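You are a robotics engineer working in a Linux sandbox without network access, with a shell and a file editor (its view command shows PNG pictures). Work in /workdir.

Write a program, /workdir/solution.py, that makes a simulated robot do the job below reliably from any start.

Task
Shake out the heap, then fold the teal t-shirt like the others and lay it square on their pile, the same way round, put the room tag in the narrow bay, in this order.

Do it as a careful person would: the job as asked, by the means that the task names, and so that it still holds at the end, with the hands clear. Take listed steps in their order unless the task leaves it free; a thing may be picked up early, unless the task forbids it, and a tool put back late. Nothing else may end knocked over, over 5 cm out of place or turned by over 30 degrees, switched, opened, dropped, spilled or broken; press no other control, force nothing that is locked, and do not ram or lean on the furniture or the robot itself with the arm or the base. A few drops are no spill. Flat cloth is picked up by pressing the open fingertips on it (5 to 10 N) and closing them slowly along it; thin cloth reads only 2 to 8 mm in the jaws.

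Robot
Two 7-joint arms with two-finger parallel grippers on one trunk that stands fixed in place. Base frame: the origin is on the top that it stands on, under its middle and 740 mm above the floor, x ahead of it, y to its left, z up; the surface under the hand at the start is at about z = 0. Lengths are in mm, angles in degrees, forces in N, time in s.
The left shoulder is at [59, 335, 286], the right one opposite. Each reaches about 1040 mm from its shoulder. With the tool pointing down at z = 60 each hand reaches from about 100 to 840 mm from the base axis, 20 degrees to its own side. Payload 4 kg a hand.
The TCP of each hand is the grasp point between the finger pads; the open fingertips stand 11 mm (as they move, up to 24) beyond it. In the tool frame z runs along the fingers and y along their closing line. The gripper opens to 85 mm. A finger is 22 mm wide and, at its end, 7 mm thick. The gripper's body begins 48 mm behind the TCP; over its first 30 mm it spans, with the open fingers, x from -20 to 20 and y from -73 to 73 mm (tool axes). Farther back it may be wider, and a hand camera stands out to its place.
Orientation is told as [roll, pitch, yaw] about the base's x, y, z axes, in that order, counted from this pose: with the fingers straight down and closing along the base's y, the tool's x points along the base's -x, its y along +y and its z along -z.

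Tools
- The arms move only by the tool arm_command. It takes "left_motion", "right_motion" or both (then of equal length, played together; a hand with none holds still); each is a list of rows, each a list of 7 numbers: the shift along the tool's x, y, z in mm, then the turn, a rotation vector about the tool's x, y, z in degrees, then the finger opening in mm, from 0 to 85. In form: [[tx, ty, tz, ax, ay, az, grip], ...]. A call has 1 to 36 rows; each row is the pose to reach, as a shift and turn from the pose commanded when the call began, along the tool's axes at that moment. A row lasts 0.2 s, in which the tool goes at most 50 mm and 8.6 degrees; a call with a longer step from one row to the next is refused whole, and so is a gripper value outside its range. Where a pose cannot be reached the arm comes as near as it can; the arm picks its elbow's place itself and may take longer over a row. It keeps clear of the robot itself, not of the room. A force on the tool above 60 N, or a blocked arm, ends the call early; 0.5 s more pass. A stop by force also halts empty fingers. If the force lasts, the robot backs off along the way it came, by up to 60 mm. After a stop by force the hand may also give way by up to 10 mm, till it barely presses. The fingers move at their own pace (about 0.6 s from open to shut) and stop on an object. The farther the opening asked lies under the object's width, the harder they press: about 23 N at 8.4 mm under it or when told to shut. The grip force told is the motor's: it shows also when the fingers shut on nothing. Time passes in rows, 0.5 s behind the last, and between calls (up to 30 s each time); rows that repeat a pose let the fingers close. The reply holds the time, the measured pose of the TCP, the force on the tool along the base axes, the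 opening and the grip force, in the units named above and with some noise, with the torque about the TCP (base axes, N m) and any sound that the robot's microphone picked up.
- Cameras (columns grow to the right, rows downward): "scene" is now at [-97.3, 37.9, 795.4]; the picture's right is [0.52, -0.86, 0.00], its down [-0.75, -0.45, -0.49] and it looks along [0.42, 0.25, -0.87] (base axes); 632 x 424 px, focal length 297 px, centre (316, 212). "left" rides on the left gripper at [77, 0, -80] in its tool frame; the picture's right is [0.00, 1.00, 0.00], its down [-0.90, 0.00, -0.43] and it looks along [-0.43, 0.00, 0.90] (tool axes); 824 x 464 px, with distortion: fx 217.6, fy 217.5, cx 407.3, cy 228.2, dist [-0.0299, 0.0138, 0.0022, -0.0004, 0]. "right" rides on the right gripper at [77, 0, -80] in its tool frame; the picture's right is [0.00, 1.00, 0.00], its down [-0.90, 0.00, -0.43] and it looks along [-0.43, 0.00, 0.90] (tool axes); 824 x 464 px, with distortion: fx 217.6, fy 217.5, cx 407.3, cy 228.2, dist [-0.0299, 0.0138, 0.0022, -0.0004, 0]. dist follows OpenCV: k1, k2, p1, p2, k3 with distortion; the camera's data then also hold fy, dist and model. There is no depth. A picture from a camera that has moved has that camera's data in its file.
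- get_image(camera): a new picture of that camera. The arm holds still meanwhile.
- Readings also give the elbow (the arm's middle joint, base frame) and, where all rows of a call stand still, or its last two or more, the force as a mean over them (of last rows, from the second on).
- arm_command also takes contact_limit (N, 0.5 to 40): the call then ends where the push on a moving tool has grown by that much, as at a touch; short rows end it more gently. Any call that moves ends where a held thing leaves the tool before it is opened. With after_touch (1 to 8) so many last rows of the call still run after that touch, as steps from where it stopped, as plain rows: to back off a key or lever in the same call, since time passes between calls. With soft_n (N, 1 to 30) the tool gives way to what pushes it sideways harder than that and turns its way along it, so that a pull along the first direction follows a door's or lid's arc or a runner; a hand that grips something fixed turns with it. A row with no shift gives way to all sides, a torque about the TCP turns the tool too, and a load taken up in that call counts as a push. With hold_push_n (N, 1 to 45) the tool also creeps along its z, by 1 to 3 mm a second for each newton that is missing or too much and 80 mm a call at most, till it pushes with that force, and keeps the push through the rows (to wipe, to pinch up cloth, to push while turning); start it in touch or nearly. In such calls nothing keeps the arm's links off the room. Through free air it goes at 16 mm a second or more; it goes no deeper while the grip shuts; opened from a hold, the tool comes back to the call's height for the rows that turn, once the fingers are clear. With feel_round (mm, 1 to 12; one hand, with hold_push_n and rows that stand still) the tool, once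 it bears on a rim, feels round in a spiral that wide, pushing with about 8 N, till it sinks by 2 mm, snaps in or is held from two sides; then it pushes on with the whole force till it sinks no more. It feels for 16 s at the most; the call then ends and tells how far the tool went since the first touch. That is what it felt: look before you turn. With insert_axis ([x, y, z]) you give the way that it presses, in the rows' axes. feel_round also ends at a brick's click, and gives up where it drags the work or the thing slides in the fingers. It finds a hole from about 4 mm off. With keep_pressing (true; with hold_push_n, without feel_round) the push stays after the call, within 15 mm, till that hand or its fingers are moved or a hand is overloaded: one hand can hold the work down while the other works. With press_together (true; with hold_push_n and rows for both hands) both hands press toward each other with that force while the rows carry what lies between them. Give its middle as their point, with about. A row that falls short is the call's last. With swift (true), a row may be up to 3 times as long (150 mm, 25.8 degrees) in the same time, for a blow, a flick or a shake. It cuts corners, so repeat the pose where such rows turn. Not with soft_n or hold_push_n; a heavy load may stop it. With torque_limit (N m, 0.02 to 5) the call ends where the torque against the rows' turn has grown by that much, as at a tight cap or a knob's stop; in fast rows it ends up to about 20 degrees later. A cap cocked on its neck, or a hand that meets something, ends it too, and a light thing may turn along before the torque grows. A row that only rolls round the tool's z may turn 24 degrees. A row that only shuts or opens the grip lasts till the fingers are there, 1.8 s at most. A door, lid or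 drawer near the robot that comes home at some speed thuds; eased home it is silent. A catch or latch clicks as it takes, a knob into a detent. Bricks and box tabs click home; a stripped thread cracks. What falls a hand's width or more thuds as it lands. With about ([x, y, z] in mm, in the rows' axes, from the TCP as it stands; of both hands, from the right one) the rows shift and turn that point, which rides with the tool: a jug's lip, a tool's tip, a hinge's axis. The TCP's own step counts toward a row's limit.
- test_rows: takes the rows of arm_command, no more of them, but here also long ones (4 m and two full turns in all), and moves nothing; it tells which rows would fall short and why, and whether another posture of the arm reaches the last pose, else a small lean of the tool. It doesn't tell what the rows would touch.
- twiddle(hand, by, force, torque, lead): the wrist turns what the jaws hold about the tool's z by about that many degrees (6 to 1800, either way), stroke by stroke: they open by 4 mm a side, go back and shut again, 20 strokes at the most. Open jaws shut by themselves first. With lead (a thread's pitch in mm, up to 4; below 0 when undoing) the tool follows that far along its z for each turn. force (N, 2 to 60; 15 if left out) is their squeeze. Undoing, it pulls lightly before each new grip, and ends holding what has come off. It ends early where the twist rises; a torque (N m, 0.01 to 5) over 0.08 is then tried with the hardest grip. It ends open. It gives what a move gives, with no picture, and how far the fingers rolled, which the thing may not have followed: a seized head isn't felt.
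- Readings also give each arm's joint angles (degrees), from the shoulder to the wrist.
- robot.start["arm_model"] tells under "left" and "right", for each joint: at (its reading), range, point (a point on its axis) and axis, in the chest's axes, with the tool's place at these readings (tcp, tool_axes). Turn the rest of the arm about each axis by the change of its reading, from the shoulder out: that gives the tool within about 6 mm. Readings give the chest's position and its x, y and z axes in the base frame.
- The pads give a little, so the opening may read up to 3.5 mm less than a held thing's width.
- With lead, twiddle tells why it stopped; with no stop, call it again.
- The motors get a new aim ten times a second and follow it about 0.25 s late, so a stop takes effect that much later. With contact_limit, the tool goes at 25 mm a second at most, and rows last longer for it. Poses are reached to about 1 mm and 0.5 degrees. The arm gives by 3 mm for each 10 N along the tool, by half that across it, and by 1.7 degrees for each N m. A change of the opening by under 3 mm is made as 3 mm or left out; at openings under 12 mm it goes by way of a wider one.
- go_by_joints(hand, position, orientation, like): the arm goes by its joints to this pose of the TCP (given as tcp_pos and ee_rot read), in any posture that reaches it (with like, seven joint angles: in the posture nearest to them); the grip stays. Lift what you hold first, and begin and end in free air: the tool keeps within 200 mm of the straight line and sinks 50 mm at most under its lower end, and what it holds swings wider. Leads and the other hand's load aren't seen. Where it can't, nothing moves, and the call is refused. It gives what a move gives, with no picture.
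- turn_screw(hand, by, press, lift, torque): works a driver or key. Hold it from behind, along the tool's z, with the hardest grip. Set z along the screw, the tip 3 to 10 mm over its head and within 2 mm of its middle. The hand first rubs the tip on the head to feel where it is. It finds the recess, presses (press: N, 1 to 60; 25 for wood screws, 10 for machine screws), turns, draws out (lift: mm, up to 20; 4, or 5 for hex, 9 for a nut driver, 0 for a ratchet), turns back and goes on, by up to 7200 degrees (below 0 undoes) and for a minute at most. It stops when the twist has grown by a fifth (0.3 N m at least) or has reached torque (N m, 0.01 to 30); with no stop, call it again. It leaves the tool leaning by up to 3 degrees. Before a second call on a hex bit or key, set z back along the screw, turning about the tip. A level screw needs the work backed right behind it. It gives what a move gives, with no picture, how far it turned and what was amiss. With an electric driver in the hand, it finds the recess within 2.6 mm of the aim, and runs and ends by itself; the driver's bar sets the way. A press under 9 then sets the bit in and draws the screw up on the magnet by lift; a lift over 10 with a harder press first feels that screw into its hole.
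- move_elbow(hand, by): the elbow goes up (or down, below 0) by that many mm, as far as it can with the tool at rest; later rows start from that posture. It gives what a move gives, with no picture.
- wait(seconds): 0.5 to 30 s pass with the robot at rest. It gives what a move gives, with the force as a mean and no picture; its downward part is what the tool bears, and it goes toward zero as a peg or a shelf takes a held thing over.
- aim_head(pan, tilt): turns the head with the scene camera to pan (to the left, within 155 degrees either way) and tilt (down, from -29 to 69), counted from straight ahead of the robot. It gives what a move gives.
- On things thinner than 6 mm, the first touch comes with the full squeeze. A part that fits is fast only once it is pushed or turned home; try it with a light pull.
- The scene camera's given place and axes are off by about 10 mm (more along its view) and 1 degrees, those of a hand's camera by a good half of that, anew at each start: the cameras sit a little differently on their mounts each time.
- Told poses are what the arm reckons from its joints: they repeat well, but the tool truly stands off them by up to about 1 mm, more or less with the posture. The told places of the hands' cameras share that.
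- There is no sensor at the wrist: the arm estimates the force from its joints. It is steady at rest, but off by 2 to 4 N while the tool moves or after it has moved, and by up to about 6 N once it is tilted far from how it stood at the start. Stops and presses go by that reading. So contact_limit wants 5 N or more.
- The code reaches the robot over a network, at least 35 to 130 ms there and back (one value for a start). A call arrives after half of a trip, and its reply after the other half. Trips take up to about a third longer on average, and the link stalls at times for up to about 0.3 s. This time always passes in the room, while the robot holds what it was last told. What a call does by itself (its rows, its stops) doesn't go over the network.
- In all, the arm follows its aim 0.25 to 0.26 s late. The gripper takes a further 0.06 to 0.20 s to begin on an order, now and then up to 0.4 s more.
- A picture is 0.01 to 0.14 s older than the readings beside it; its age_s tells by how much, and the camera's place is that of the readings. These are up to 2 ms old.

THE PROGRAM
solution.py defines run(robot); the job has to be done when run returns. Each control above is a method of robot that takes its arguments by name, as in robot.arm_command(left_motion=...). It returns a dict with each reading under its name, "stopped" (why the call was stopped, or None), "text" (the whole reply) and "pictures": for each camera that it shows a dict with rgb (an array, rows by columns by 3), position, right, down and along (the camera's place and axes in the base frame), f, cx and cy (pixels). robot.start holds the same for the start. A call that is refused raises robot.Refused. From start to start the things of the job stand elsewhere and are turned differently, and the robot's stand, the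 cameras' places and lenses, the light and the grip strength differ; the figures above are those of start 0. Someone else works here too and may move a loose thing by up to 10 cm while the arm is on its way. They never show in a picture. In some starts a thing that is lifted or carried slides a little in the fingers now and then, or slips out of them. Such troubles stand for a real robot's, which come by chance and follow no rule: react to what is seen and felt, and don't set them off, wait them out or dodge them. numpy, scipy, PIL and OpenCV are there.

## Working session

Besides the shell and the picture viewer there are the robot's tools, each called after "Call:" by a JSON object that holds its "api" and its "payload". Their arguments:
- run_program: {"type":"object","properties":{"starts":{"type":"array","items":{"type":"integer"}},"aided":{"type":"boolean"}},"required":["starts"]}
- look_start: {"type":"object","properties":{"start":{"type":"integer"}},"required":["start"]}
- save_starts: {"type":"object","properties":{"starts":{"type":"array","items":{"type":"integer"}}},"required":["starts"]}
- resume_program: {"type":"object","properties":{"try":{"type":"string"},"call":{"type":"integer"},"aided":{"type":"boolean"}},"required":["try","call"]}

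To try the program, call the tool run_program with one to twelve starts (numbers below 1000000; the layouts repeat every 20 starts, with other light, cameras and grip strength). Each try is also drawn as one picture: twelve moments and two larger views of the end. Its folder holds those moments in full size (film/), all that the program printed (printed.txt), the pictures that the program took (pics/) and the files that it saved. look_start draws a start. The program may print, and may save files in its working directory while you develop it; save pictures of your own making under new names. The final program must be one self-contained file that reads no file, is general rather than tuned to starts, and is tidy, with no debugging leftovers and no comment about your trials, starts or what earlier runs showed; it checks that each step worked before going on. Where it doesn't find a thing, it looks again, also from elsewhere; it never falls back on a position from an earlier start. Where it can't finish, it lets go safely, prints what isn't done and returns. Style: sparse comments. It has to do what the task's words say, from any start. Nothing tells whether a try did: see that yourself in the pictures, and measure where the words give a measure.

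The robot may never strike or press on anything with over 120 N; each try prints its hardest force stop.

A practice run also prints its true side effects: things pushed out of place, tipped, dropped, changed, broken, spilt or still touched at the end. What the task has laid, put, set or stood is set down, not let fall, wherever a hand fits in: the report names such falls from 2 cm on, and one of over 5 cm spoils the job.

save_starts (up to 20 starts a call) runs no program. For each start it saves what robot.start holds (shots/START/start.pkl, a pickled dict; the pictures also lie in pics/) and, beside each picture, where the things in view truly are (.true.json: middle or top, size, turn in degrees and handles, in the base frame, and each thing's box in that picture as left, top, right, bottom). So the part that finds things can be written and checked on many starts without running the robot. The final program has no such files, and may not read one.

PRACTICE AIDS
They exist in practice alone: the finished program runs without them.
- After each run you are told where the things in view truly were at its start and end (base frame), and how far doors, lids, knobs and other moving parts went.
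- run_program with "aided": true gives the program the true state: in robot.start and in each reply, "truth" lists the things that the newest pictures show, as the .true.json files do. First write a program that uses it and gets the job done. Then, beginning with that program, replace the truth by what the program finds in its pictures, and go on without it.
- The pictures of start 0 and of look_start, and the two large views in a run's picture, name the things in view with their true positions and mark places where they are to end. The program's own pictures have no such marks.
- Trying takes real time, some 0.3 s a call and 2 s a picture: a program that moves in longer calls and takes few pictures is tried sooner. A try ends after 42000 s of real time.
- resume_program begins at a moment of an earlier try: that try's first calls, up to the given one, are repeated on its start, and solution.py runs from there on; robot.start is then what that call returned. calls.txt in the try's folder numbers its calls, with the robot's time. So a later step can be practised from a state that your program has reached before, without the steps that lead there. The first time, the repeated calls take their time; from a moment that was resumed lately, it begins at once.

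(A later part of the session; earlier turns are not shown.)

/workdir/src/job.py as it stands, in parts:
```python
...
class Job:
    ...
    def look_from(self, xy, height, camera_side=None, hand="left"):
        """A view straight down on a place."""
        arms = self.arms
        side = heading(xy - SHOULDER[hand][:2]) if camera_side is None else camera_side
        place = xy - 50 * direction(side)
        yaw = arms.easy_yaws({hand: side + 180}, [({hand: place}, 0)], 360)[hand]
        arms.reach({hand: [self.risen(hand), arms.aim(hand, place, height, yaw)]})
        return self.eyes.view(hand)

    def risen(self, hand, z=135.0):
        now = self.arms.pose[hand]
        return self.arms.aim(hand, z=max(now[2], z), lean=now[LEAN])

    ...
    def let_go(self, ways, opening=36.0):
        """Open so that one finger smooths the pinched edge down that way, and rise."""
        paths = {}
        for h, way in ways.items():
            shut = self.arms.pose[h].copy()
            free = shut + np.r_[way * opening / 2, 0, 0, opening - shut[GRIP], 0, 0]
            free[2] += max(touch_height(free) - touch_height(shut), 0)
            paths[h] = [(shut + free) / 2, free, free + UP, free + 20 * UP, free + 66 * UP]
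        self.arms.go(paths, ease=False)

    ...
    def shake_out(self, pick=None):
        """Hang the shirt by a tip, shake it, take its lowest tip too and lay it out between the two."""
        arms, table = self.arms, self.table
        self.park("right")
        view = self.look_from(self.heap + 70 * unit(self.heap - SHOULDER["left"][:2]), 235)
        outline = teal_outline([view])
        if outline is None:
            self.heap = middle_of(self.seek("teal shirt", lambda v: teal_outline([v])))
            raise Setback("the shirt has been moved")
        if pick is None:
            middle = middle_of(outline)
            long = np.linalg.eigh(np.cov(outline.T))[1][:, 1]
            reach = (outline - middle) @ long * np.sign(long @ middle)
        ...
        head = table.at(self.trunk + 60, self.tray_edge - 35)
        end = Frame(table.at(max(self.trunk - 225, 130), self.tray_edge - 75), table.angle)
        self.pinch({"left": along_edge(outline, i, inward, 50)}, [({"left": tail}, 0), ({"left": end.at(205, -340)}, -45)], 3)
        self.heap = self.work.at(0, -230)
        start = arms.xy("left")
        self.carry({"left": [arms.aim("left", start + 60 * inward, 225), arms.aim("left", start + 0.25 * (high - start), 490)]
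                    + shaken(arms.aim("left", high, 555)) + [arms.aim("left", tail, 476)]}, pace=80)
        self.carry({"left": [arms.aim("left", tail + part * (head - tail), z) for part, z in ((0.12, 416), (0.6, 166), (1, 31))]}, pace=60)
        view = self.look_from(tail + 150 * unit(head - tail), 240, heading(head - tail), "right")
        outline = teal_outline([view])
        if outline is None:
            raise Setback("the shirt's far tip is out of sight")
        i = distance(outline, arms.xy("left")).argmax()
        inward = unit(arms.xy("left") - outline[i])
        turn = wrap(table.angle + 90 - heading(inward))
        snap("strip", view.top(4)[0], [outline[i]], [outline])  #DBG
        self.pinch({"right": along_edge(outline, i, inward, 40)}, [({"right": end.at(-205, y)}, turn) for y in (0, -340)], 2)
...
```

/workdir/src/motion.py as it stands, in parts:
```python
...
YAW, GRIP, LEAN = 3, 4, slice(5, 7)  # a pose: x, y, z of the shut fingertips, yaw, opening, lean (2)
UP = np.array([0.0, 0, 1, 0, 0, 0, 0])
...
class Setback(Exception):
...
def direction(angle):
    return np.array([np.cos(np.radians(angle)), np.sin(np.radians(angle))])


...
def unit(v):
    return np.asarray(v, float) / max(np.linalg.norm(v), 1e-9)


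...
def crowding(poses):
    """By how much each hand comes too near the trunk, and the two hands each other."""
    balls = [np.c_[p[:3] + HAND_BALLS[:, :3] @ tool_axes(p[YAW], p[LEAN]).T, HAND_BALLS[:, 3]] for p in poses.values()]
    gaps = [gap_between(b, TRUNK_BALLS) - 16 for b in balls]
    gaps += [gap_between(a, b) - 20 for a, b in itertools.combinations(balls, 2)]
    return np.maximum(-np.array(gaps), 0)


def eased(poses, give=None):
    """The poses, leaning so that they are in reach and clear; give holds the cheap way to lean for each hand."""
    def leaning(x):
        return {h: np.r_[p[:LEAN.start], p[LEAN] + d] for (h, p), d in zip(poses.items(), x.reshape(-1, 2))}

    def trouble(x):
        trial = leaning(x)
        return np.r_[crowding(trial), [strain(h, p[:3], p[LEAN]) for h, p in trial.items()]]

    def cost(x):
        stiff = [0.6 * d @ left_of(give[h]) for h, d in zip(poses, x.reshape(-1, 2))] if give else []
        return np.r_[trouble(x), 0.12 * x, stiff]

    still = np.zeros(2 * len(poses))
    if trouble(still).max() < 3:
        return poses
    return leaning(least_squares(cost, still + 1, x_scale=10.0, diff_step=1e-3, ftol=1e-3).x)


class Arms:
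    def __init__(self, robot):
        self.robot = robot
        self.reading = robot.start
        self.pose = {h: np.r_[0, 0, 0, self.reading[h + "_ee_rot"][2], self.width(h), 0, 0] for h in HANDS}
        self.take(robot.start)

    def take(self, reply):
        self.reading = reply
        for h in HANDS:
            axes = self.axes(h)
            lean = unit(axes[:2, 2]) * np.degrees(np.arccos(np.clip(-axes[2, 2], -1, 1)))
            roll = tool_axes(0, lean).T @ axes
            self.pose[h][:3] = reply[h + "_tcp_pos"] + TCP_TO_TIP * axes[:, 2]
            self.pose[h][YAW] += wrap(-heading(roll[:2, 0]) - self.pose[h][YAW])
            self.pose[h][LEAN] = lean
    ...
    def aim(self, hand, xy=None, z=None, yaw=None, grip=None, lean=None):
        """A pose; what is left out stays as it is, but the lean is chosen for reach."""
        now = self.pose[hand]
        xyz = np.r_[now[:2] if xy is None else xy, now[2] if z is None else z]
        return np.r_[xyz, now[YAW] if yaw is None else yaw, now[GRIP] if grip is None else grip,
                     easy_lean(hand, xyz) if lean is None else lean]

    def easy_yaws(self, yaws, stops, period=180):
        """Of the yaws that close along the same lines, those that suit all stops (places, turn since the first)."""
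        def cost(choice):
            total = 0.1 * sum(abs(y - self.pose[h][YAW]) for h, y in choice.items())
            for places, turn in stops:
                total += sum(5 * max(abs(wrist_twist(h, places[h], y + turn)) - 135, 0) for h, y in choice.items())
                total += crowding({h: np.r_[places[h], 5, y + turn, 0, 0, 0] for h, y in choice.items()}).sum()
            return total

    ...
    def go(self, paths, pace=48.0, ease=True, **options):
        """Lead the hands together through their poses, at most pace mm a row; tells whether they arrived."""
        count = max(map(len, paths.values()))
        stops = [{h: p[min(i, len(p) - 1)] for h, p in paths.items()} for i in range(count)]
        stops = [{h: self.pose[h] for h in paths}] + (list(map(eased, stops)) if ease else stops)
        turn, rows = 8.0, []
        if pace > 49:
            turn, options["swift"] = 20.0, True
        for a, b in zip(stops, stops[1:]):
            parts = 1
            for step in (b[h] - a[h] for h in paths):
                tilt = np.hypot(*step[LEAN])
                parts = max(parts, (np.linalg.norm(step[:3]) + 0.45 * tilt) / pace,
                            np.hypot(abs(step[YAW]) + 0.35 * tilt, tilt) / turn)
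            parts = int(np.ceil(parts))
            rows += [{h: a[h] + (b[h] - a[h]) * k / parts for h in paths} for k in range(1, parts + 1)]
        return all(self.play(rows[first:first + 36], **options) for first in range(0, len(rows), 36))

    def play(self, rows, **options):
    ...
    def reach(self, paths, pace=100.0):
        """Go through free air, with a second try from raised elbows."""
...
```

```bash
            settled = distance(seen.origin, tag.origin) < 8 and abs(wrap(seen.angle - tag.angle, 180)) < 6
            pose = arms.pose["left"] + np.r_[place + seen.origin - tag.origin - arms.xy("left"), 0,
                                             wrap(seen.angle - tag.angle, 180), 0, 0, 0]
            tag = seen
            if settled and height < 100:
                break
        else:
            raise Setback("the tag does not lie still")
        pose[2] = 4 + touch_height(np.r_[pose[:GRIP], tag.length if by_ends else tag.width, pose[LEAN]])
        arms.go({"left": [pose + 22 * UP]}, ease=False)
        if not arms.go({"left": [pose]}, ease=False, contact_limit=10):
            raise Setback("a finger came down on the tag")
        pose[GRIP] = 62 if by_ends else 18
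        arms.go({"left": [pose] * 3}, ease=False)
        if not arms.holds("left") or abs(arms.width("left") - (74 if by_ends else 31)) > 7:
            raise Setback("the fingers missed the tag")
        return pose[2], np.array(tag.local(pose[:2]))

    def set_down(self, pose, opening):
        """Lower the tag till it stands, and let go."""
        self.carry({"left": [pose + 24 * UP]})
        self.arms.go({"left": [pose - 2 * UP]}, ease=False, contact_limit=6)
        free = self.arms.aim("left", grip=opening, lean=self.arms.pose["left"][LEAN])
        self.arms.go({"left": [free] * 3 + [free + 90 * UP]}, ease=False)

    def do_tag(self):
        arms = self.arms
        self.park("right")
        near = self.table.at(self.trunk / 2, 100)
        tag = self.seek("room tag", lambda view: find_tag(view, near, 900))
        if distance(tag.origin, SHOULDER["right"][:2]) < 135:  # too near the other arm's foot for wide open jaws
            z, _ = self.take_tag(tag, by_ends=False)
            held = arms.pose["left"].copy()
            shift = np.r_[self.work.at(0, -330) - held[:2], 0, 0, 0, 0, 0]
            self.carry({"left": [held + 45 * UP, held + shift + 45 * UP]})
            self.set_down(held + shift, 56)
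            tag = Frame(tag.origin + shift[:2], tag.angle)
        along = -45 * np.sign(self.bay.left @ self.bay.origin)
        spot = self.bay.at(along, 0)
        tilt = easy_lean("left", np.r_[spot, 10], self.bay.ahead) @ self.bay.ahead
        yaw = arms.easy_yaws({"left": self.bay.angle}, [({"left": spot}, 0)], 360)["left"]
        arms.reach({"left": [self.risen("left"), arms.aim("left", tag.origin, 190, yaw)]})
        z, _ = self.take_tag(tag, True, tilt)
        lean = tilt * self.bay.ahead
        self.carry({"left": [self.risen("left", 60), self.risen("left", 140), arms.aim("left", spot, 140, yaw, lean=lean)]}, pace=70)
        arms.raise_elbows(["left"])
        view = self.eyes.view("left")
        self.bay = find_bay(view, self.bay, 110, 25) or self.bay
        pose = arms.aim("left", self.bay.at(along, 0), z + BAY_FLOOR, yaw + wrap(self.bay.angle - yaw), lean=lean)
        self.carry({"left": [pose + 90 * UP]})
        self.set_down(pose, 85)
        arms.go({"left": [self.risen("left", 150)]})
        view = self.eyes.view("left")
        tag = find_tag(view, pose[:2], 60, BAY_FLOOR + TAG_HEIGHT)
        snap("tag", view.top(23)[0], lines=[tag.corners()] if tag else [])  #DBG
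        log("TAG IN BAY", tag and (np.round(self.bay.local(tag.origin)), round(wrap(tag.angle - self.bay.angle - 90, 180))))  #DBG


def run(robot):
    job = Job(robot)
    VAR.update(VARIANTS.get(tuple(int(round(x)) for x in robot.start["left_tcp_pos"][:2]), {})); log("VARIANT", VAR)  #DBG
    job.look_round()
    for step in (job.do_shirt, job.do_tag):
        try:
            step()
        except (Setback, robot.Refused) as why:
            log("SETBACK", why)  #DBG
            print("Not done:", why)
            job.put_down()
            if job.bay is None: job.look_at_tray()
    job.park("left")
E
cat > build.py <<'E'
"""build.py [--final] 'start:{...}' ... -> solution.py"""
import sys,pickle,re
VAR=dict(top=520,splay=0,half=125,rounds=3,crease=-3,corner=74,mode="J",depth=30,scoop=0,drag=0.0,slack=1.4)
V={}
for a in sys.argv[1:]:
    if a.startswith('--'): continue
    n,d=a.split(':',1);k=tuple(int(round(x)) for x in pickle.load(open(f'shots/{n}/start.pkl','rb'))['left_tcp_pos'][:2]);V[k]=eval('dict('+d+')')
s=''.join(open(f'src/{p}.py').read()+(f'VAR, VARIANTS = {VAR}, {V}  #DBG\n' if p=='debug' else '') for p in('motion','debug','vision','things','job'))
if '--final' in sys.argv: s=''.join(l for l in s.splitlines(True) if '#DBG' not in l)
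open('solution.py','w').write(s)
E
python - <<'E'
s=open('/workdir/mock1.py').read()
s=s.replace("SHAPE=np.array([(-157,-208),(157,-208),(157,45),(185,15),(232,68),(150,175),(54,208),(30,192),(-30,192),(-54,208),(-150,175),(-232,68),(-185,15),(-157,45)],np.float32)","SHAPE=np.array([(-157,-224),(157,-224),(157,45),(170,15),(207,68),(145,185),(54,216),(30,200),(-30,200),(-54,216),(-145,185),(-207,68),(-170,15),(-157,45)],np.float32)")
s=s.replace("np.arange(-13,14)","np.arange(-14,14)")
s=s.replace("""        if os.environ.get('FLAT'):
            sv=S.survey
            def survey(arms,eyes,centre,axis,name,*a,**k):
                if name=='flat': r=m.cloth.rest;m.cloth.x=np.c_[uv(315,-205)+r[:,1:]*dirn(47)+r[:,:1]*dirn(137),np.ones(len(r))]
                return sv(arms,eyes,centre,axis,name,*a,**k)
            S.survey=survey
""","""        c=m.cloth;near=lambda p:int(np.argmin(np.linalg.norm(c.rest-p,axis=1)));nl,nr=near((-60,192)),near((60,192))
        def collar(o):
            i=int(np.linalg.norm(o-c.x[c.neck,:2],axis=1).argmin());d=np.linalg.norm(o[i]-c.x[c.neck,:2])
            return i,S.Frame(o[i],S.heading(-S.inward_at(o,i,20))),1 if d<25 else 6
        S.find_collar=collar;S.front_seam=lambda v,neck:0.3 if (c.x[nl,:2]-c.x[nr,:2])@neck.left>0 else 1.3
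        S.find_bay=lambda v,g,*a:S.Frame(m.T['narrow bay']['top'][:2],m.T['narrow bay']['yaw']+90)
        fp=S.find_pile
        def pile(v):
            p=fp(v);return p and S.Frame(p.origin,p.angle+180*(abs(S.wrap(p.angle-135))>90),218,181)
        S.find_pile=pile
        if os.environ.get('FLAT'):
            ls=S.Job.lay_by_shoulders
            def flat(job):
                r=c.rest;c.x=np.c_[job.work.at(0,-212)+r[:,1:]*dirn(47)-r[:,:1]*dirn(137),np.ones(len(r))];c.v*=0
            def lay(job,*a): ls(job,*a);flat(job)
            S.Job.lay_by_shoulders=lay
            if os.environ['FLAT']=='2': S.Job.shake_out=lambda job,*a:flat(job)
""")
open('/workdir/mock1.py','w').write(s)
E
python build.py '8:mode="I",top=495'; FLAT=1 timeout 550 python mock1.py 11 2>&1 | cut -c1-230 | grep -v "^TRUTH" | sed -e 's/ F \[0, 0, 0\]//g' | tail -120
```

```text
VARIANT {'top': 520, 'splay': 0, 'half': 125, 'rounds': 3, 'crease': -3, 'corner': 74, 'mode': 'J', 'depth': 30, 'scoop': 0, 'drag': 0.0, 'slack': 1.4}
MOVE 5 {'swift': True} t=1.8 miss 0 l [450, 330, 305, -90, -2, 0] w 85.0 q[10,13,13,88,-3,81,-87] r [380, -80, 275, -70, 0, 0] w 85.0 q[50,14,15,92,-4,74,76] 
MOVE 5 {'swift': True} t=3.9 miss 0 l [400, 200, 235, -180, -2, 1] w 85.0 q[16,12,-6,102,1,68,-22] r [380, -100, 305, -160, -2, -1] w 85.0 q[59,14,30,88,-7,82,-8] 
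MOVE 5 {'swift': True} t=6.0 miss 0 l [430, 200, 305, -270, -2, 1] w 85.0 q[5,14,-18,87,4,82,66] r [380, -120, 255, -250, 0, 0] w 85.0 q[69,14,46,99,-11,71,-91] 
CALIB 1512 0.01 [[-0.02, 0.04, -0.03, 0.01, 0.0, 0.0], [0.03, 0.0, -0.03, 0.0, -0.0, 0.0], [-0.18, -0.05, -0.02, -0.01, 0.01, -0.0]]
TABLE [ 506. -110.] 45.0 0.262
PLACE trunk 436 tray 557 top 520.0
MOVE 10 {'swift': True} t=9.1 miss 0 r [330, -560, 290, -90, -6, 5] w 85.0 q[0,17,55,92,-12,86,146] 
MOVE 8 {'swift': True} t=11.5 miss 0 l [531, 705, 235, -141, 0, 0] w 85.0 q[-31,44,19,52,-13,86,7] 
MOVE 4 {'swift': True} t=13.2 miss 0 l [573, 650, 89, -213, 0, 0] w 50.0 q[-31,50,2,66,-2,65,66] 
MOVE 3  t=14.6 miss 0 l [573, 650, 4, -213, 0, 0] w 50.0 q[-31,56,2,69,-2,54,66] 
MOVE 8 {'hold_push_n': 7} t=17.0 miss 5 l [587, 672, -1, -213, 0, 0] w 2.4 q[-32,59,2,63,-2,58,67] 
MOVE 25 {'swift': True} t=22.8 miss 0 l [327, -84, 476, -213, 5, -8] w 2.4 q[43,22,-27,46,12,104,-31] 
MOVE 13 {'swift': True} t=26.2 miss 0 l [327, 412, 31, -213, 0, 0] w 2.4 q[-24,26,-9,136,13,18,37] 
MOVE 7 {'swift': True} t=28.4 miss 0 r [327, 17, 240, -90, 0, 0] w 85.0 q[64,20,16,91,-6,70,43] 
MOVE 2 {'swift': True} t=29.8 miss 0 r [372, 113, 89, -81, 0, 0] w 40.0 q[62,42,12,82,-10,56,51] 
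MOVE 3  t=31.2 miss 0 r [372, 113, 4, -81, 0, 0] w 40.0 q[61,50,10,86,-11,46,52] 
MOVE 8 {'hold_push_n': 7} t=33.6 miss 5 r [392, 116, -1, -81, 0, 0] w 2.4 q[59,51,10,83,-11,47,54] 
MOVE 19 {'swift': True} t=38.2 miss 0 l [152, 41, 306, -258, -5, 15] w 2.4 q[39,17,-44,90,9,94,-6] r [360, -166, 306, -45, -9, -5] w 2.4 q[35,12,8,89,-1,89,108] 
MOVE 14  t=41.8 miss 0 l [396, 285, 5, -258, 0, 0] w 2.4 q[-7,36,-20,126,32,23,39] r [604, 78, 5, -45, 0, 0] w 2.4 q[39,67,6,45,-6,69,101] 
MOVE 5  t=43.6 miss 0 l [396, 285, 71, -258, 0, 0] w 50.0 q[-15,28,-30,123,24,35,46] r [604, 78, 71, -45, 0, 0] w 50.0 q[39,63,6,41,-6,76,101] 
MOVE 8 {'swift': True} t=46.0 miss 0 l [322, 173, 345, -135, -15, 9] w 50.0 q[14,15,-22,82,4,102,-81] r [453, -8, 345, -135, 0, 0] w 50.0 q[53,28,26,60,-12,94,14] 
SEAM None
MOVE 7 {'swift': True} t=48.5 miss 0 r [330, -560, 290, -90, -6, 5] w 50.0 q[-4,16,48,92,-10,85,143] 
MOVE 5 {'swift': True} t=50.3 miss 0 l [455, 137, 235, -206, 0, 0] w 50.0 q[3,24,-34,90,14,71,-13] 
MOVE 3 {'swift': True} t=51.9 miss 0 l [565, 64, 89, -258, 0, 0] w 50.0 q[9,52,-39,74,33,65,28] 
ELBOW left 32 53.0500000000001 [np.float64(28.82132933397484), np.float64(45.34357355611054), np.float64(2.1889042165868067), np.float64(75.07850827279937), np.float64(-1.8104121863316422), np.float64(59.61265400993263), np.float6
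MOVE 3  t=54.5 miss 0 l [565, 64, 4, -258, 0, 0] w 50.0 q[29,52,2,79,-2,49,52] 
MOVE 8 {'hold_push_n': 7} t=56.9 miss 5 l [590, 69, -1, -258, 0, 0] w 2.4 q[27,55,2,74,-2,52,53] 
MOVE 22 {'swift': True} t=62.1 miss 0 l [327, -84, 476, -258, 5, -8] w 2.4 q[52,21,-10,46,4,103,18] 
MOVE 13 {'swift': True} t=65.5 miss 0 l [327, 411, 31, -258, 0, 0] w 2.4 q[-15,26,2,137,-4,18,99] 
MOVE 7 {'swift': True} t=67.7 miss 0 r [327, 17, 240, -90, 0, 0] w 50.0 q[57,20,7,91,-2,70,40] 
MOVE 2 {'swift': True} t=69.0 miss 0 r [239, 40, 89, -103, 0, 0] w 40.0 q[69,28,7,110,-5,42,17] 
MOVE 3  t=70.4 miss 0 r [239, 40, 4, -103, 0, 0] w 40.0 q[68,39,5,113,-7,28,19] 
MOVE 8 {'hold_push_n': 7} t=72.8 miss 5 r [259, 35, -1, -103, 0, 0] w 2.4 q[64,40,5,113,-6,28,21] 
MOVE 19 {'swift': True} t=77.4 miss 0 l [125, 69, 306, -303, -5, 21] w 2.4 q[54,15,-28,92,4,97,40] r [387, -193, 306, -45, -7, -3] w 2.4 q[24,13,2,88,0,87,113] 
MOVE 14  t=81.0 miss 0 l [369, 313, 5, -303, 0, 0] w 2.4 q[-3,33,-8,132,16,16,104] r [631, 51, 5, -45, 0, 0] w 2.4 q[34,68,1,42,-1,70,102] 
MOVE 5  t=82.8 miss 0 l [369, 313, 71, -303, 0, 0] w 50.0 q[-9,22,-15,128,11,30,108] r [631, 51, 71, -45, 0, 0] w 50.0 q[34,64,1,38,-1,78,102] 
MOVE 10 {'swift': True} t=85.6 miss 0 l [322, 173, 345, -135, -15, 9] w 50.0 q[27,13,-6,83,1,102,-77] r [453, -8, 345, -135, 0, 0] w 50.0 q[49,28,19,59,-9,94,12] 
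SEAM 1.3
MOVE 9 {'swift': True} t=88.5 miss 0 l [374, 288, 89, -299, 0, 0] w 36.0 q[-11,22,-24,126,15,35,96] r [251, 68, 89, -119, 0, 0] w 36.0 q[71,31,10,104,-8,45,4] 
MOVE 3  t=89.9 miss 0 l [374, 288, 4, -299, 0, 0] w 36.0 q[-3,34,-13,130,25,18,87] r [251, 67, 4, -119, 0, 0] w 36.0 q[70,41,8,108,-10,32,6] 
MOVE 8 {'hold_push_n': 7} t=92.3 miss 5 l [390, 279, -1, -299, 0, 0] w 2.4 q[-1,36,-13,127,24,19,86] r [267, 59, -1, -119, 0, 0] w 2.4 q[67,41,8,108,-10,31,8] 
  !! {'HANDS': (-8, [281.0, 156.0, 344.0], [351.0, -37.0, 344.0])}
MOVE 19 {'swift': True} t=96.9 miss 0 l [109, -17, 386, -225, 0, 11] w 2.4 q[51,19,-47,72,12,106,-51] r [288, -196, 386, -45, -17, -10] w 2.4 q[36,8,7,82,-1,109,106] 
MOVE 16  t=100.9 miss 0 l [410, 283, 5, -225, 0, 0] w 2.4 q[-9,37,-23,124,33,25,5] r [588, 105, 5, -45, 0, 0] w 2.4 q[41,67,5,43,-5,70,98] 
MOVE 5  t=102.7 miss 0 l [422, 296, 71, -225, 0, 0] w 36.0 q[-18,30,-32,118,26,38,14] r [601, 117, 71, -45, 0, 0] w 36.0 q[41,68,5,29,-5,83,97] 
MOVE 6 {'swift': True} t=104.7 miss 0 l [322, 173, 345, -135, -15, 9] w 36.0 q[10,15,-28,82,5,102,-83] r [453, -8, 345, -135, 0, 0] w 36.0 q[52,28,24,60,-11,94,14] 
SEAM 0.3
OPEN sides [ 156. -155.] angle 46.8 47 y -416.0 16.0 hem -413.0 x -201.0 203.0 area 139390
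SIDE -1 [154, 176, 201, 190, 164, 155, 156, 155, 157, 157]
MOVE 5 {'swift': True} t=106.8 miss 0 l [555, -12, 89, -133, 0, 0] w 38.0 q[24,52,-22,66,19,66,-93] r [342, -184, 89, -133, 0, 0] w 38.0 q[45,20,22,127,-13,35,34] 
MOVE 3  t=108.2 miss 0 l [555, -12, 4, -133, 0, 0] w 38.0 q[25,58,-20,70,21,56,-95] r [342, -184, 4, -133, 0, 0] w 38.0 q[37,33,13,131,-23,18,43] 
MOVE 8 {'hold_push_n': 7} t=110.6 miss 5 l [541, 1, -1, -133, 0, 0] w 2.4 q[24,56,-20,75,21,52,-96] r [328, -170, -1, -133, 0, 0] w 2.4 q[40,34,12,132,-25,16,41] 
MOVE 8  t=113.0 miss 0 l [425, 109, 7, -133, 0, 0] w 2.4 q[18,41,-19,110,24,33,-99] r [268, -114, 7, -133, 0, 0] w 2.4 q[56,32,14,134,-27,16,28] 
MOVE 5  t=114.8 miss 0 l [412, 122, 73, -133, 0, 0] w 36.0 q[13,33,-24,110,20,41,-96] r [255, -102, 73, -133, 0, 0] w 36.0 q[70,21,27,131,-19,31,18] 
MOVE 5 {'swift': True} t=116.6 miss 0 l [320, 170, 345, -135, -15, 9] w 36.0 q[8,16,-32,82,6,102,-85] r [451, -10, 345, -135, 0, 0] w 36.0 q[58,29,37,61,-17,95,18] 
SIDE -1 [79, 79, 79, 79, 80, 81, 84, 86, 87, 87]
SIDE 1 [154, 173, 199, 191, 162, 153, 153, 153, 154, 152]
MOVE 5 {'swift': True} t=118.7 miss 0 l [283, 245, 91, -133, -8, -7] w 38.0 q[-12,18,-26,134,-1,36,-59] r [126, 19, 90, -133, -5, -6] w 38.0 q[95,29,27,113,-20,50,-9] 
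MOVE 3  t=120.1 miss 0 l [283, 245, 6, -133, -8, -7] w 38.0 q[-5,33,-18,139,7,15,-65] r [126, 19, 5, -133, -5, -6] w 38.0 q[90,39,21,117,-28,37,-2] 
MOVE 8 {'hold_push_n': 7} t=122.5 miss 7 l [296, 231, -1, -133, -8, -7] w 2.4 q[-2,35,-18,136,6,16,-66] r [140, 5, -1, -133, -5, -6] w 2.4 q[87,39,20,119,-29,35,1] 
MOVE 8  t=124.9 miss 0 l [410, 124, 7, -133, -8, -7] w 2.4 q[10,42,-19,110,5,34,-76] r [195, -47, 7, -133, -5, -6] w 2.4 q[77,36,21,124,-27,33,11] 
MOVE 5  t=126.7 miss 0 l [423, 111, 73, -133, -8, -7] w 36.0 q[10,36,-21,104,3,46,-76] r [208, -59, 73, -133, -5, -6] w 36.0 q[80,27,28,122,-19,44,8] 
MOVE 5 {'swift': True} t=128.5 miss 0 l [320, 170, 345, -135, -15, 9] w 36.0 q[14,15,-23,82,4,102,-82] r [451, -10, 345, -135, 0, 0] w 36.0 q[59,29,37,61,-17,95,18] 
SIDE 1 [79, 79, 79, 79, 79, 79, 79, 79, 79, 78]
STRIP [363.  57.] 47.5 438 159
MOVE 5 {'swift': True} t=130.6 miss 0 l [449, 260, 91, -222, 2, -2] w 42.0 q[-15,29,-32,114,21,39,12] r [558, 159, 91, -222, -4, 4] w 42.0 q[51,69,45,30,-46,91,-73] 
MOVE 3  t=132.0 miss 0 l [449, 260, 6, -222, 2, -2] w 42.0 q[-7,39,-22,119,30,25,5] r [557, 159, 6, -222, -4, 4] w 42.0 q[53,74,44,36,-47,81,-70] 
MOVE 8 {'hold_push_n': 7} t=134.4 miss 7 l [435, 244, -1, -222, 2, -2] w 2.4 q[-3,39,-20,121,31,22,1] r [543, 144, -1, -222, -4, 4] w 2.4 q[55,71,44,46,-47,77,-66] 
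MOVE 19  t=139.0 miss 0 l [166, -50, 13, -222, 2, -2] w 2.4 q[59,38,-24,119,37,28,-68] r [275, -148, 13, -222, -4, 4] w 2.4 q[62,34,38,137,-58,30,-16] 
MOVE 5  t=140.8 miss 0 l [154, -63, 79, -222, 2, -2] w 36.0 q[55,32,-32,113,29,40,-63] r [263, -162, 79, -222, -4, 4] w 36.0 q[74,22,52,136,-37,38,-34] 
MOVE 6 {'swift': True} t=142.8 miss 0 l [234, 75, 260, -135, -8, 12] w 36.0 q[41,14,-19,97,4,83,-105] r [364, -106, 260, -135, -2, -1] w 36.0 q[70,15,43,98,-10,74,21] 
PACKAGE [272. -43.] 48.4 236 180 x -95.0 93.0
MOVE 6 {'swift': True} t=145.1 miss 0 l [592, 357, 260, -177, 0, 0] w 36.0 q[-8,32,-9,67,5,81,-4] 
MOVE 3 {'swift': True} t=146.8 miss 0 l [598, 385, 260, -211, 0, 0] w 36.0 q[-15,34,-17,65,9,82,30] 
PILE [639. 360.] 149.3 218 181
  !! {'HANDS': (-12, [293.0, 88.0, 121.0], [391.0, -16.0, 122.0])}
MOVE 6 {'swift': True} t=149.0 miss 0 l [289, 87, 97, -222, -11, -2] w 44.0 q[18,27,-28,116,5,46,-6] r [397, -14, 99, -42, 15, 5] w 44.0 q[63,26,19,116,-3,25,95] 
  !! {'HANDS': (-12, [293.0, 88.0, 86.0], [391.0, -16.0, 87.0])}
MOVE 3  t=150.4 miss 0 l [289, 87, 13, -222, -12, -3] w 44.0 q[20,39,-24,120,9,31,-7] r [397, -14, 14, -42, 14, 4] w 44.0 q[59,38,15,118,-6,13,96] 
  !! {'HANDS': (-17, [276.0, 71.0, 23.0], [380.0, -31.0, 22.0])}
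MOVE 8 {'hold_push_n': 7} t=152.8 miss 15 l [271, 70, -1, -222, -12, -3] w 2.4 q[25,40,-22,121,9,28,-10] r [386, -29, -1, -42, 14, 4] w 2.4 q[58,39,14,122,-7,8,97] 
TEXT None | 
  !! {'HANDS': (-16, [320.0, 147.0, 294.0], [398.0, 30.0, 293.0])}
MOVE 22  t=158.0 miss 0 l [555, 496, 290, -301, -9, 12] w 2.4 q[-24,38,-31,58,30,97,120] r [477, 371, 290, -121, 28, 18] w 2.4 q[74,57,39,26,-19,72,1] 
MOVE 14  t=162.0 miss 0 l [750, 380, 60, -301, -4, 17] w 2.4 q[0,73,-23,24,39,90,111] r [672, 255, 60, -121, 31, 3] w 2.4 q[59,76,40,26,-17,59,9] 
  !!SHORT left 4 5 [769. 363. 151.] 6 1 15 [  5.  76.  -0.   3.  18. 104. 120.]
MOVE 5  t=164.0 miss 6 l [762, 371, 127, -301, -2, 17] w 40.0 q[5,76,0,3,18,104,120] r [689, 244, 133, -121, 31, 3] w 40.0 q[55,74,40,14,-18,71,11] 
MOVE 2  t=165.2 miss 0 l [762, 371, 200, -301, 4, 20] w 40.0 q[6,61,0,25,20,92,116] r [689, 244, 200, -121, 40, 8] w 40.0 q[63,63,42,39,-15,52,13] 
MOVE 11 {'swift': True} t=168.1 miss 0 r [330, -560, 290, -90, -6, 5] w 40.0 q[-2,16,51,92,-11,86,145] 
MOVE 8 {'swift': True} t=170.5 miss 0 l [589, 358, 260, -177, 0, 0] w 40.0 q[6,32,16,68,-8,81,6] 
FINAL x -148.0 108.0 y -104.0 119.0 box [-16.   7.] 13.8 234 206
MOVE 2 {'swift': True} t=171.9 miss 0 r [330, -560, 290, -90, -6, 5] w 40.0 q[-2,16,51,92,-11,86,145] 
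MOVE 9 {'swift': True} t=174.6 miss 0 l [183, -240, 190, -212, 0, 0] w 40.0 q[76,42,-4,63,3,76,-47] 
MOVE 2 {'swift': True} t=175.8 miss 0 l [183, -240, 110, -243, 0, 0] w 85.0 q[72,46,-11,70,9,65,-20] 
TAG (array([ 186.1, -244.7]), 27, 78, 39)
MOVE 1 {'swift': True} t=177.0 miss 0 l [186, -245, 70, -243, 0, 0] w 85.0 q[72,50,-10,71,9,60,-21] 
TAG (array([ 186.2, -245.6]), 27, 77, 41)
MOVE 2  t=178.3 miss 0 l [186, -246, 15, -243, 0, 0] w 85.0 q[73,54,-10,73,10,54,-21] 
MOVE 1 {'contact_limit': 10} t=179.3 miss 0 l [186, -246, -7, -243, 0, 0] w 85.0 q[73,56,-9,74,10,51,-22] 
MOVE 3  t=180.7 miss 0 l [186, -246, -7, -243, 0, 0] w 75.2 q[73,56,-9,74,10,51,-22] 
MOVE 14 {'swift': True} t=184.3 miss 0 l [744, 240, 140, -212, 0, 0] w 75.2 q[7,63,-2,27,2,90,24] 
MOVE 2  t=185.7 miss 0 l [744, 240, 89, -212, 0, 0] w 75.2 q[7,64,-2,34,2,82,24] 
MOVE 2  t=186.9 miss 0 l [744, 240, 23, -212, 0, 0] w 75.2 q[7,68,-2,39,2,73,24] 
MOVE 1 {'contact_limit': 6} t=187.9 miss 0 l [744, 240, -3, -212, 0, 0] w 75.2 q[7,69,-2,40,2,71,24] 
  MOCK tag let go [742. 241.  13.] 58 bay {'name': 'narrow bay', 'top': [768.0, 278.0, 6.0], 'size': [212.0, 54.0], 'yaw': 58.0}
MOVE 5  t=189.7 miss 0 l [744, 240, 87, -212, 0, 0] w 85.0 q[7,64,-2,34,2,81,24] 
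MOVE 2  t=190.9 miss 0 l [744, 240, 150, -212, 0, 0] w 85.0 q[7,63,-2,25,2,92,24] 
TAG IN BAY (array([45.,  2.]), 0)
MOVE 8 {'swift': True} t=193.4 miss 0 l [480, 330, 290, -90, 0, 0] w 85.0 q[17,16,23,88,-6,78,-83] 
== start 11 t 193 awake 89
```

```bash
cd /workdir; python - <<'E'
s=open('src/motion.py').read()
s=s.replace("""    still = np.zeros(2 * len(poses))
    if trouble(still).max() < 3:
        return poses
    return leaning(least_squares(cost, still + 1, x_scale=10.0, diff_step=1e-3, ftol=1e-3).x)
""","""    still = np.zeros(2 * len(poses))
    if trouble(still).max() < 4:
        return poses
    middle = np.mean([p[:2] for p in poses.values()], 0)
    apart = np.ravel([unit(middle - p[:2]) for p in poses.values()]) * (3 + 0.3 * crowding(poses)[-1])
    return leaning(least_squares(cost, apart + 0.1, x_scale=10.0, diff_step=1e-3, ftol=1e-3).x)


def rows_through(stops, pace, turn):
    \"\"\"The stops (hand -> pose), with as many between them as keep each step within the pace and the turn.\"\"\"
    rows = stops[:1]
    for a, b in zip(stops, stops[1:]):
        parts = 1
        for step in (b[h] - a[h] for h in a):
            tilt = np.hypot(*step[LEAN])
            parts = max(parts, (np.linalg.norm(step[:3]) + 0.45 * tilt) / pace,
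                        np.hypot(abs(step[YAW]) + 0.35 * tilt, tilt) / turn)
        parts = int(np.ceil(parts - 1e-6))
        rows += [{h: a[h] + (b[h] - a[h]) * k / parts for h in a} for k in range(1, parts + 1)]
    return rows
""")
a=s.index("        stops = [{h: self.pose[h] for h in paths}] + (list");b=s.index("        return all(self.play(")
s=s[:a]+"""        now, turn = [{h: self.pose[h] for h in paths}], 8.0
        if pace > 49:
            turn, options["swift"] = 20.0, True
        if ease:
            stops = list(map(eased, rows_through(now + list(map(eased, stops)), 0.95 * pace, 0.95 * turn)[1:]))
        rows = rows_through(now + stops, pace, turn)[1:]
"""+s[b:]
s=s.replace("total += crowding({h: np.r_[places[h], 5, y + turn, 0, 0, 0] for h, y in choice.items()}).sum()","total += 2 * crowding({h: np.r_[places[h], 5, y + turn, 0, 0, 0] for h, y in choice.items()}).sum()")
open('src/motion.py','w').write(s)
s=open('src/job.py').read()
s=s.replace("""        place = xy - 50 * direction(side)
        yaw = arms.easy_yaws({hand: side + 180}, [({hand: place}, 0)], 360)[hand]
        arms.reach({hand: [self.risen(hand), arms.aim(hand, place, height, yaw)]})""","""        yaw = arms.easy_yaws({hand: side + 180}, [({hand: xy}, 0)], 360)[hand]
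        arms.reach({hand: [self.risen(hand), arms.aim(hand, xy, height, yaw)]})""")
s=s.replace("self.heap + 70 * unit","self.heap + 25 * unit").replace("tail + 150 * unit","tail + 100 * unit")
s=s.replace("""free + 20 * UP, free + 66 * UP]
        self.arms.go(paths, ease=False)""","""free + 20 * UP, free + 62 * UP]
        self.arms.go(paths)""")
open('src/job.py','w').write(s)
E
python build.py '8:mode="I",top=495'
cat > mk.sh <<'E'
# usage: mk.sh FLAT starts...
F=$1; shift
for n in "$@"; do echo $n; done | xargs -P2 -I{} sh -c "FLAT=$F timeout 560 python mock1.py {} 2>&1 | sed -e 's/ F \[0, 0, 0\]//g' > /tmp/m{}.txt"
for n in "$@"; do echo "--- $n"; grep -A1 -E '!!|SETBACK|Traceback|Error|^==|PLACE|FINAL|TAG IN|PACKAGE|File' /tmp/m$n.txt | grep -v '^--' | cut -c1-200; done
E
sh mk.sh 2 0 13 8 2
```

```text
--- 0
PLACE trunk 335 tray 588 top 565.0
MOVE 9 {'swift': True} t=17.3 miss 0 l [283, 276, 345, -135, -28, 5] w 85.0 q[15,11,4,90,-2,107,-56] r [414, 95, 345, -135, -2, 3] w 85.0 q[58,35,22,48,-16,98,4] 
PACKAGE [231.  63.] 46.9 236 164 x -96.0 92.0
MOVE 6 {'swift': True} t=59.2 miss 0 l [576, 431, 260, -169, 0, 0] w 36.0 q[-21,32,-18,68,10,81,-7] 
FINAL x -123.0 88.0 y -118.0 113.0 box [-12.  -5.] -3.6 227 185
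MOVE 2 {'swift': True} t=85.1 miss 0 r [330, -560, 290, -90, -6, 5] w 40.0 q[-13,14,36,92,-7,85,140] 
TAG IN BAY (array([45.,  2.]), 0)
MOVE 9 {'swift': True} t=107.0 miss 0 l [480, 330, 290, -90, 0, 0] w 85.0 q[27,17,38,88,-11,79,-79] 
== start 0 t 107 awake 29
--- 13
PLACE trunk 485 tray 463 top 453.0
MOVE 9 {'swift': True} t=9.1 miss 0 l [310, 90, 345, -135, -7, 7] w 85.0 q[36,13,-10,82,2,96,-91] r [441, -90, 345, -135, 0, 0] w 85.0 q[49,19,26,73,-8,90,20] 
PACKAGE [ 262. -124.] 48.3 233 176 x -95.0 94.0
MOVE 6 {'swift': True} t=50.9 miss 0 l [590, 257, 260, -188, 0, 0] w 36.0 q[10,32,5,67,-3,81,2] 
FINAL x -103.0 106.0 y -118.0 115.0 box [ 1. -2.] -2.0 238 197
MOVE 2 {'swift': True} t=76.6 miss 0 r [330, -560, 290, -90, -6, 5] w 40.0 q[-48,14,-10,90,2,84,128] 
SETBACK the fingers missed the tag
Not done: the fingers missed the tag
== start 13 t 99 awake 28
--- 8
PLACE trunk 485 tray 554 top 495.0
MOVE 9 {'swift': True} t=8.9 miss 0 l [340, 120, 345, -135, -8, 6] w 85.0 q[35,13,-2,81,0,96,-82] r [470, -60, 345, -135, 0, 0] w 85.0 q[47,25,25,64,-10,93,20] 
PACKAGE [453.  85.] 46.7 222 174 x -96.0 93.0
MOVE 5 {'swift': True} t=48.9 miss 0 l [659, 316, 260, -181, 0, 0] w 36.0 q[-3,43,-11,48,8,90,-4] 
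FINAL x -116.0 85.0 y -109.0 123.0 box [-9.  8.] -2.9 225 183
MOVE 2 {'swift': True} t=73.6 miss 0 r [330, -560, 290, -90, -6, 5] w 40.0 q[-10,15,40,92,-8,85,141] 
TAG IN BAY (array([45.,  2.]), 0)
MOVE 8 {'swift': True} t=109.2 miss 0 l [480, 330, 290, -90, 0, 0] w 85.0 q[9,15,12,87,-3,78,-87] 
== start 8 t 109 awake 26
--- 2
PLACE trunk 386 tray 553 top 543.0
MOVE 9 {'swift': True} t=9.1 miss 0 l [303, 224, 345, -135, -22, 10] w 85.0 q[14,13,-12,86,2,105,-71] r [434, 44, 345, -135, 0, 0] w 85.0 q[54,31,20,54,-10,96,7] 
PACKAGE [255.   7.] 50.6 240 178 x -96.0 93.0
MOVE 6 {'swift': True} t=50.9 miss 0 l [584, 385, 260, -174, 0, 0] w 36.0 q[-9,31,-6,68,3,80,-2] 
  !! {'HANDS': (9, [268.0, 140.0, 31.0], [378.0, 39.0, 31.0])}
MOVE 3  t=54.9 miss 0 l [269, 140, 7, -39, 2, -1] w 44.0 q[49,30,9,140,-29,9,-153] r [378, 39, 7, -39, 0, 0] w 44.0 q[53,44,6,98,-7,38,98] 
  !! {'HANDS': (9, [254.0, 123.0, 23.0], [363.0, 22.0, 23.0])}
MOVE 8 {'hold_push_n': 7} t=57.3 miss 8 l [255, 122, -1, -39, 2, -1] w 2.4 q[54,32,10,139,-37,8,-151] r [363, 22, -1, -39, 0, 0] w 2.4 q[53,43,6,103,-7,34,98] 
  !! {'HANDS': (-2, [294.0, 187.0, 296.0], [388.0, 77.0, 295.0])}
MOVE 35  t=65.1 miss 0 l [513, 531, 293, -128, -1, -2] w 2.4 q[2,32,50,70,-25,91,-8] r [416, 419, 293, -128, 13, 28] w 2.4 q[68,55,19,25,-18,69,-8] 
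FINAL x -99.0 122.0 y -120.0 110.0 box [  6. -11.] 4.5 232 200
MOVE 2 {'swift': True} t=78.4 miss 0 r [330, -560, 290, -90, -6, 5] w 40.0 q[-17,14,30,92,-6,85,138] 
TAG IN BAY (array([45.,  2.]), -1)
MOVE 8 {'swift': True} t=100.2 miss 0 l [480, 330, 290, -90, 0, 0] w 85.0 q[40,21,57,88,-18,80,-71] 
== start 2 t 100 awake 30
```

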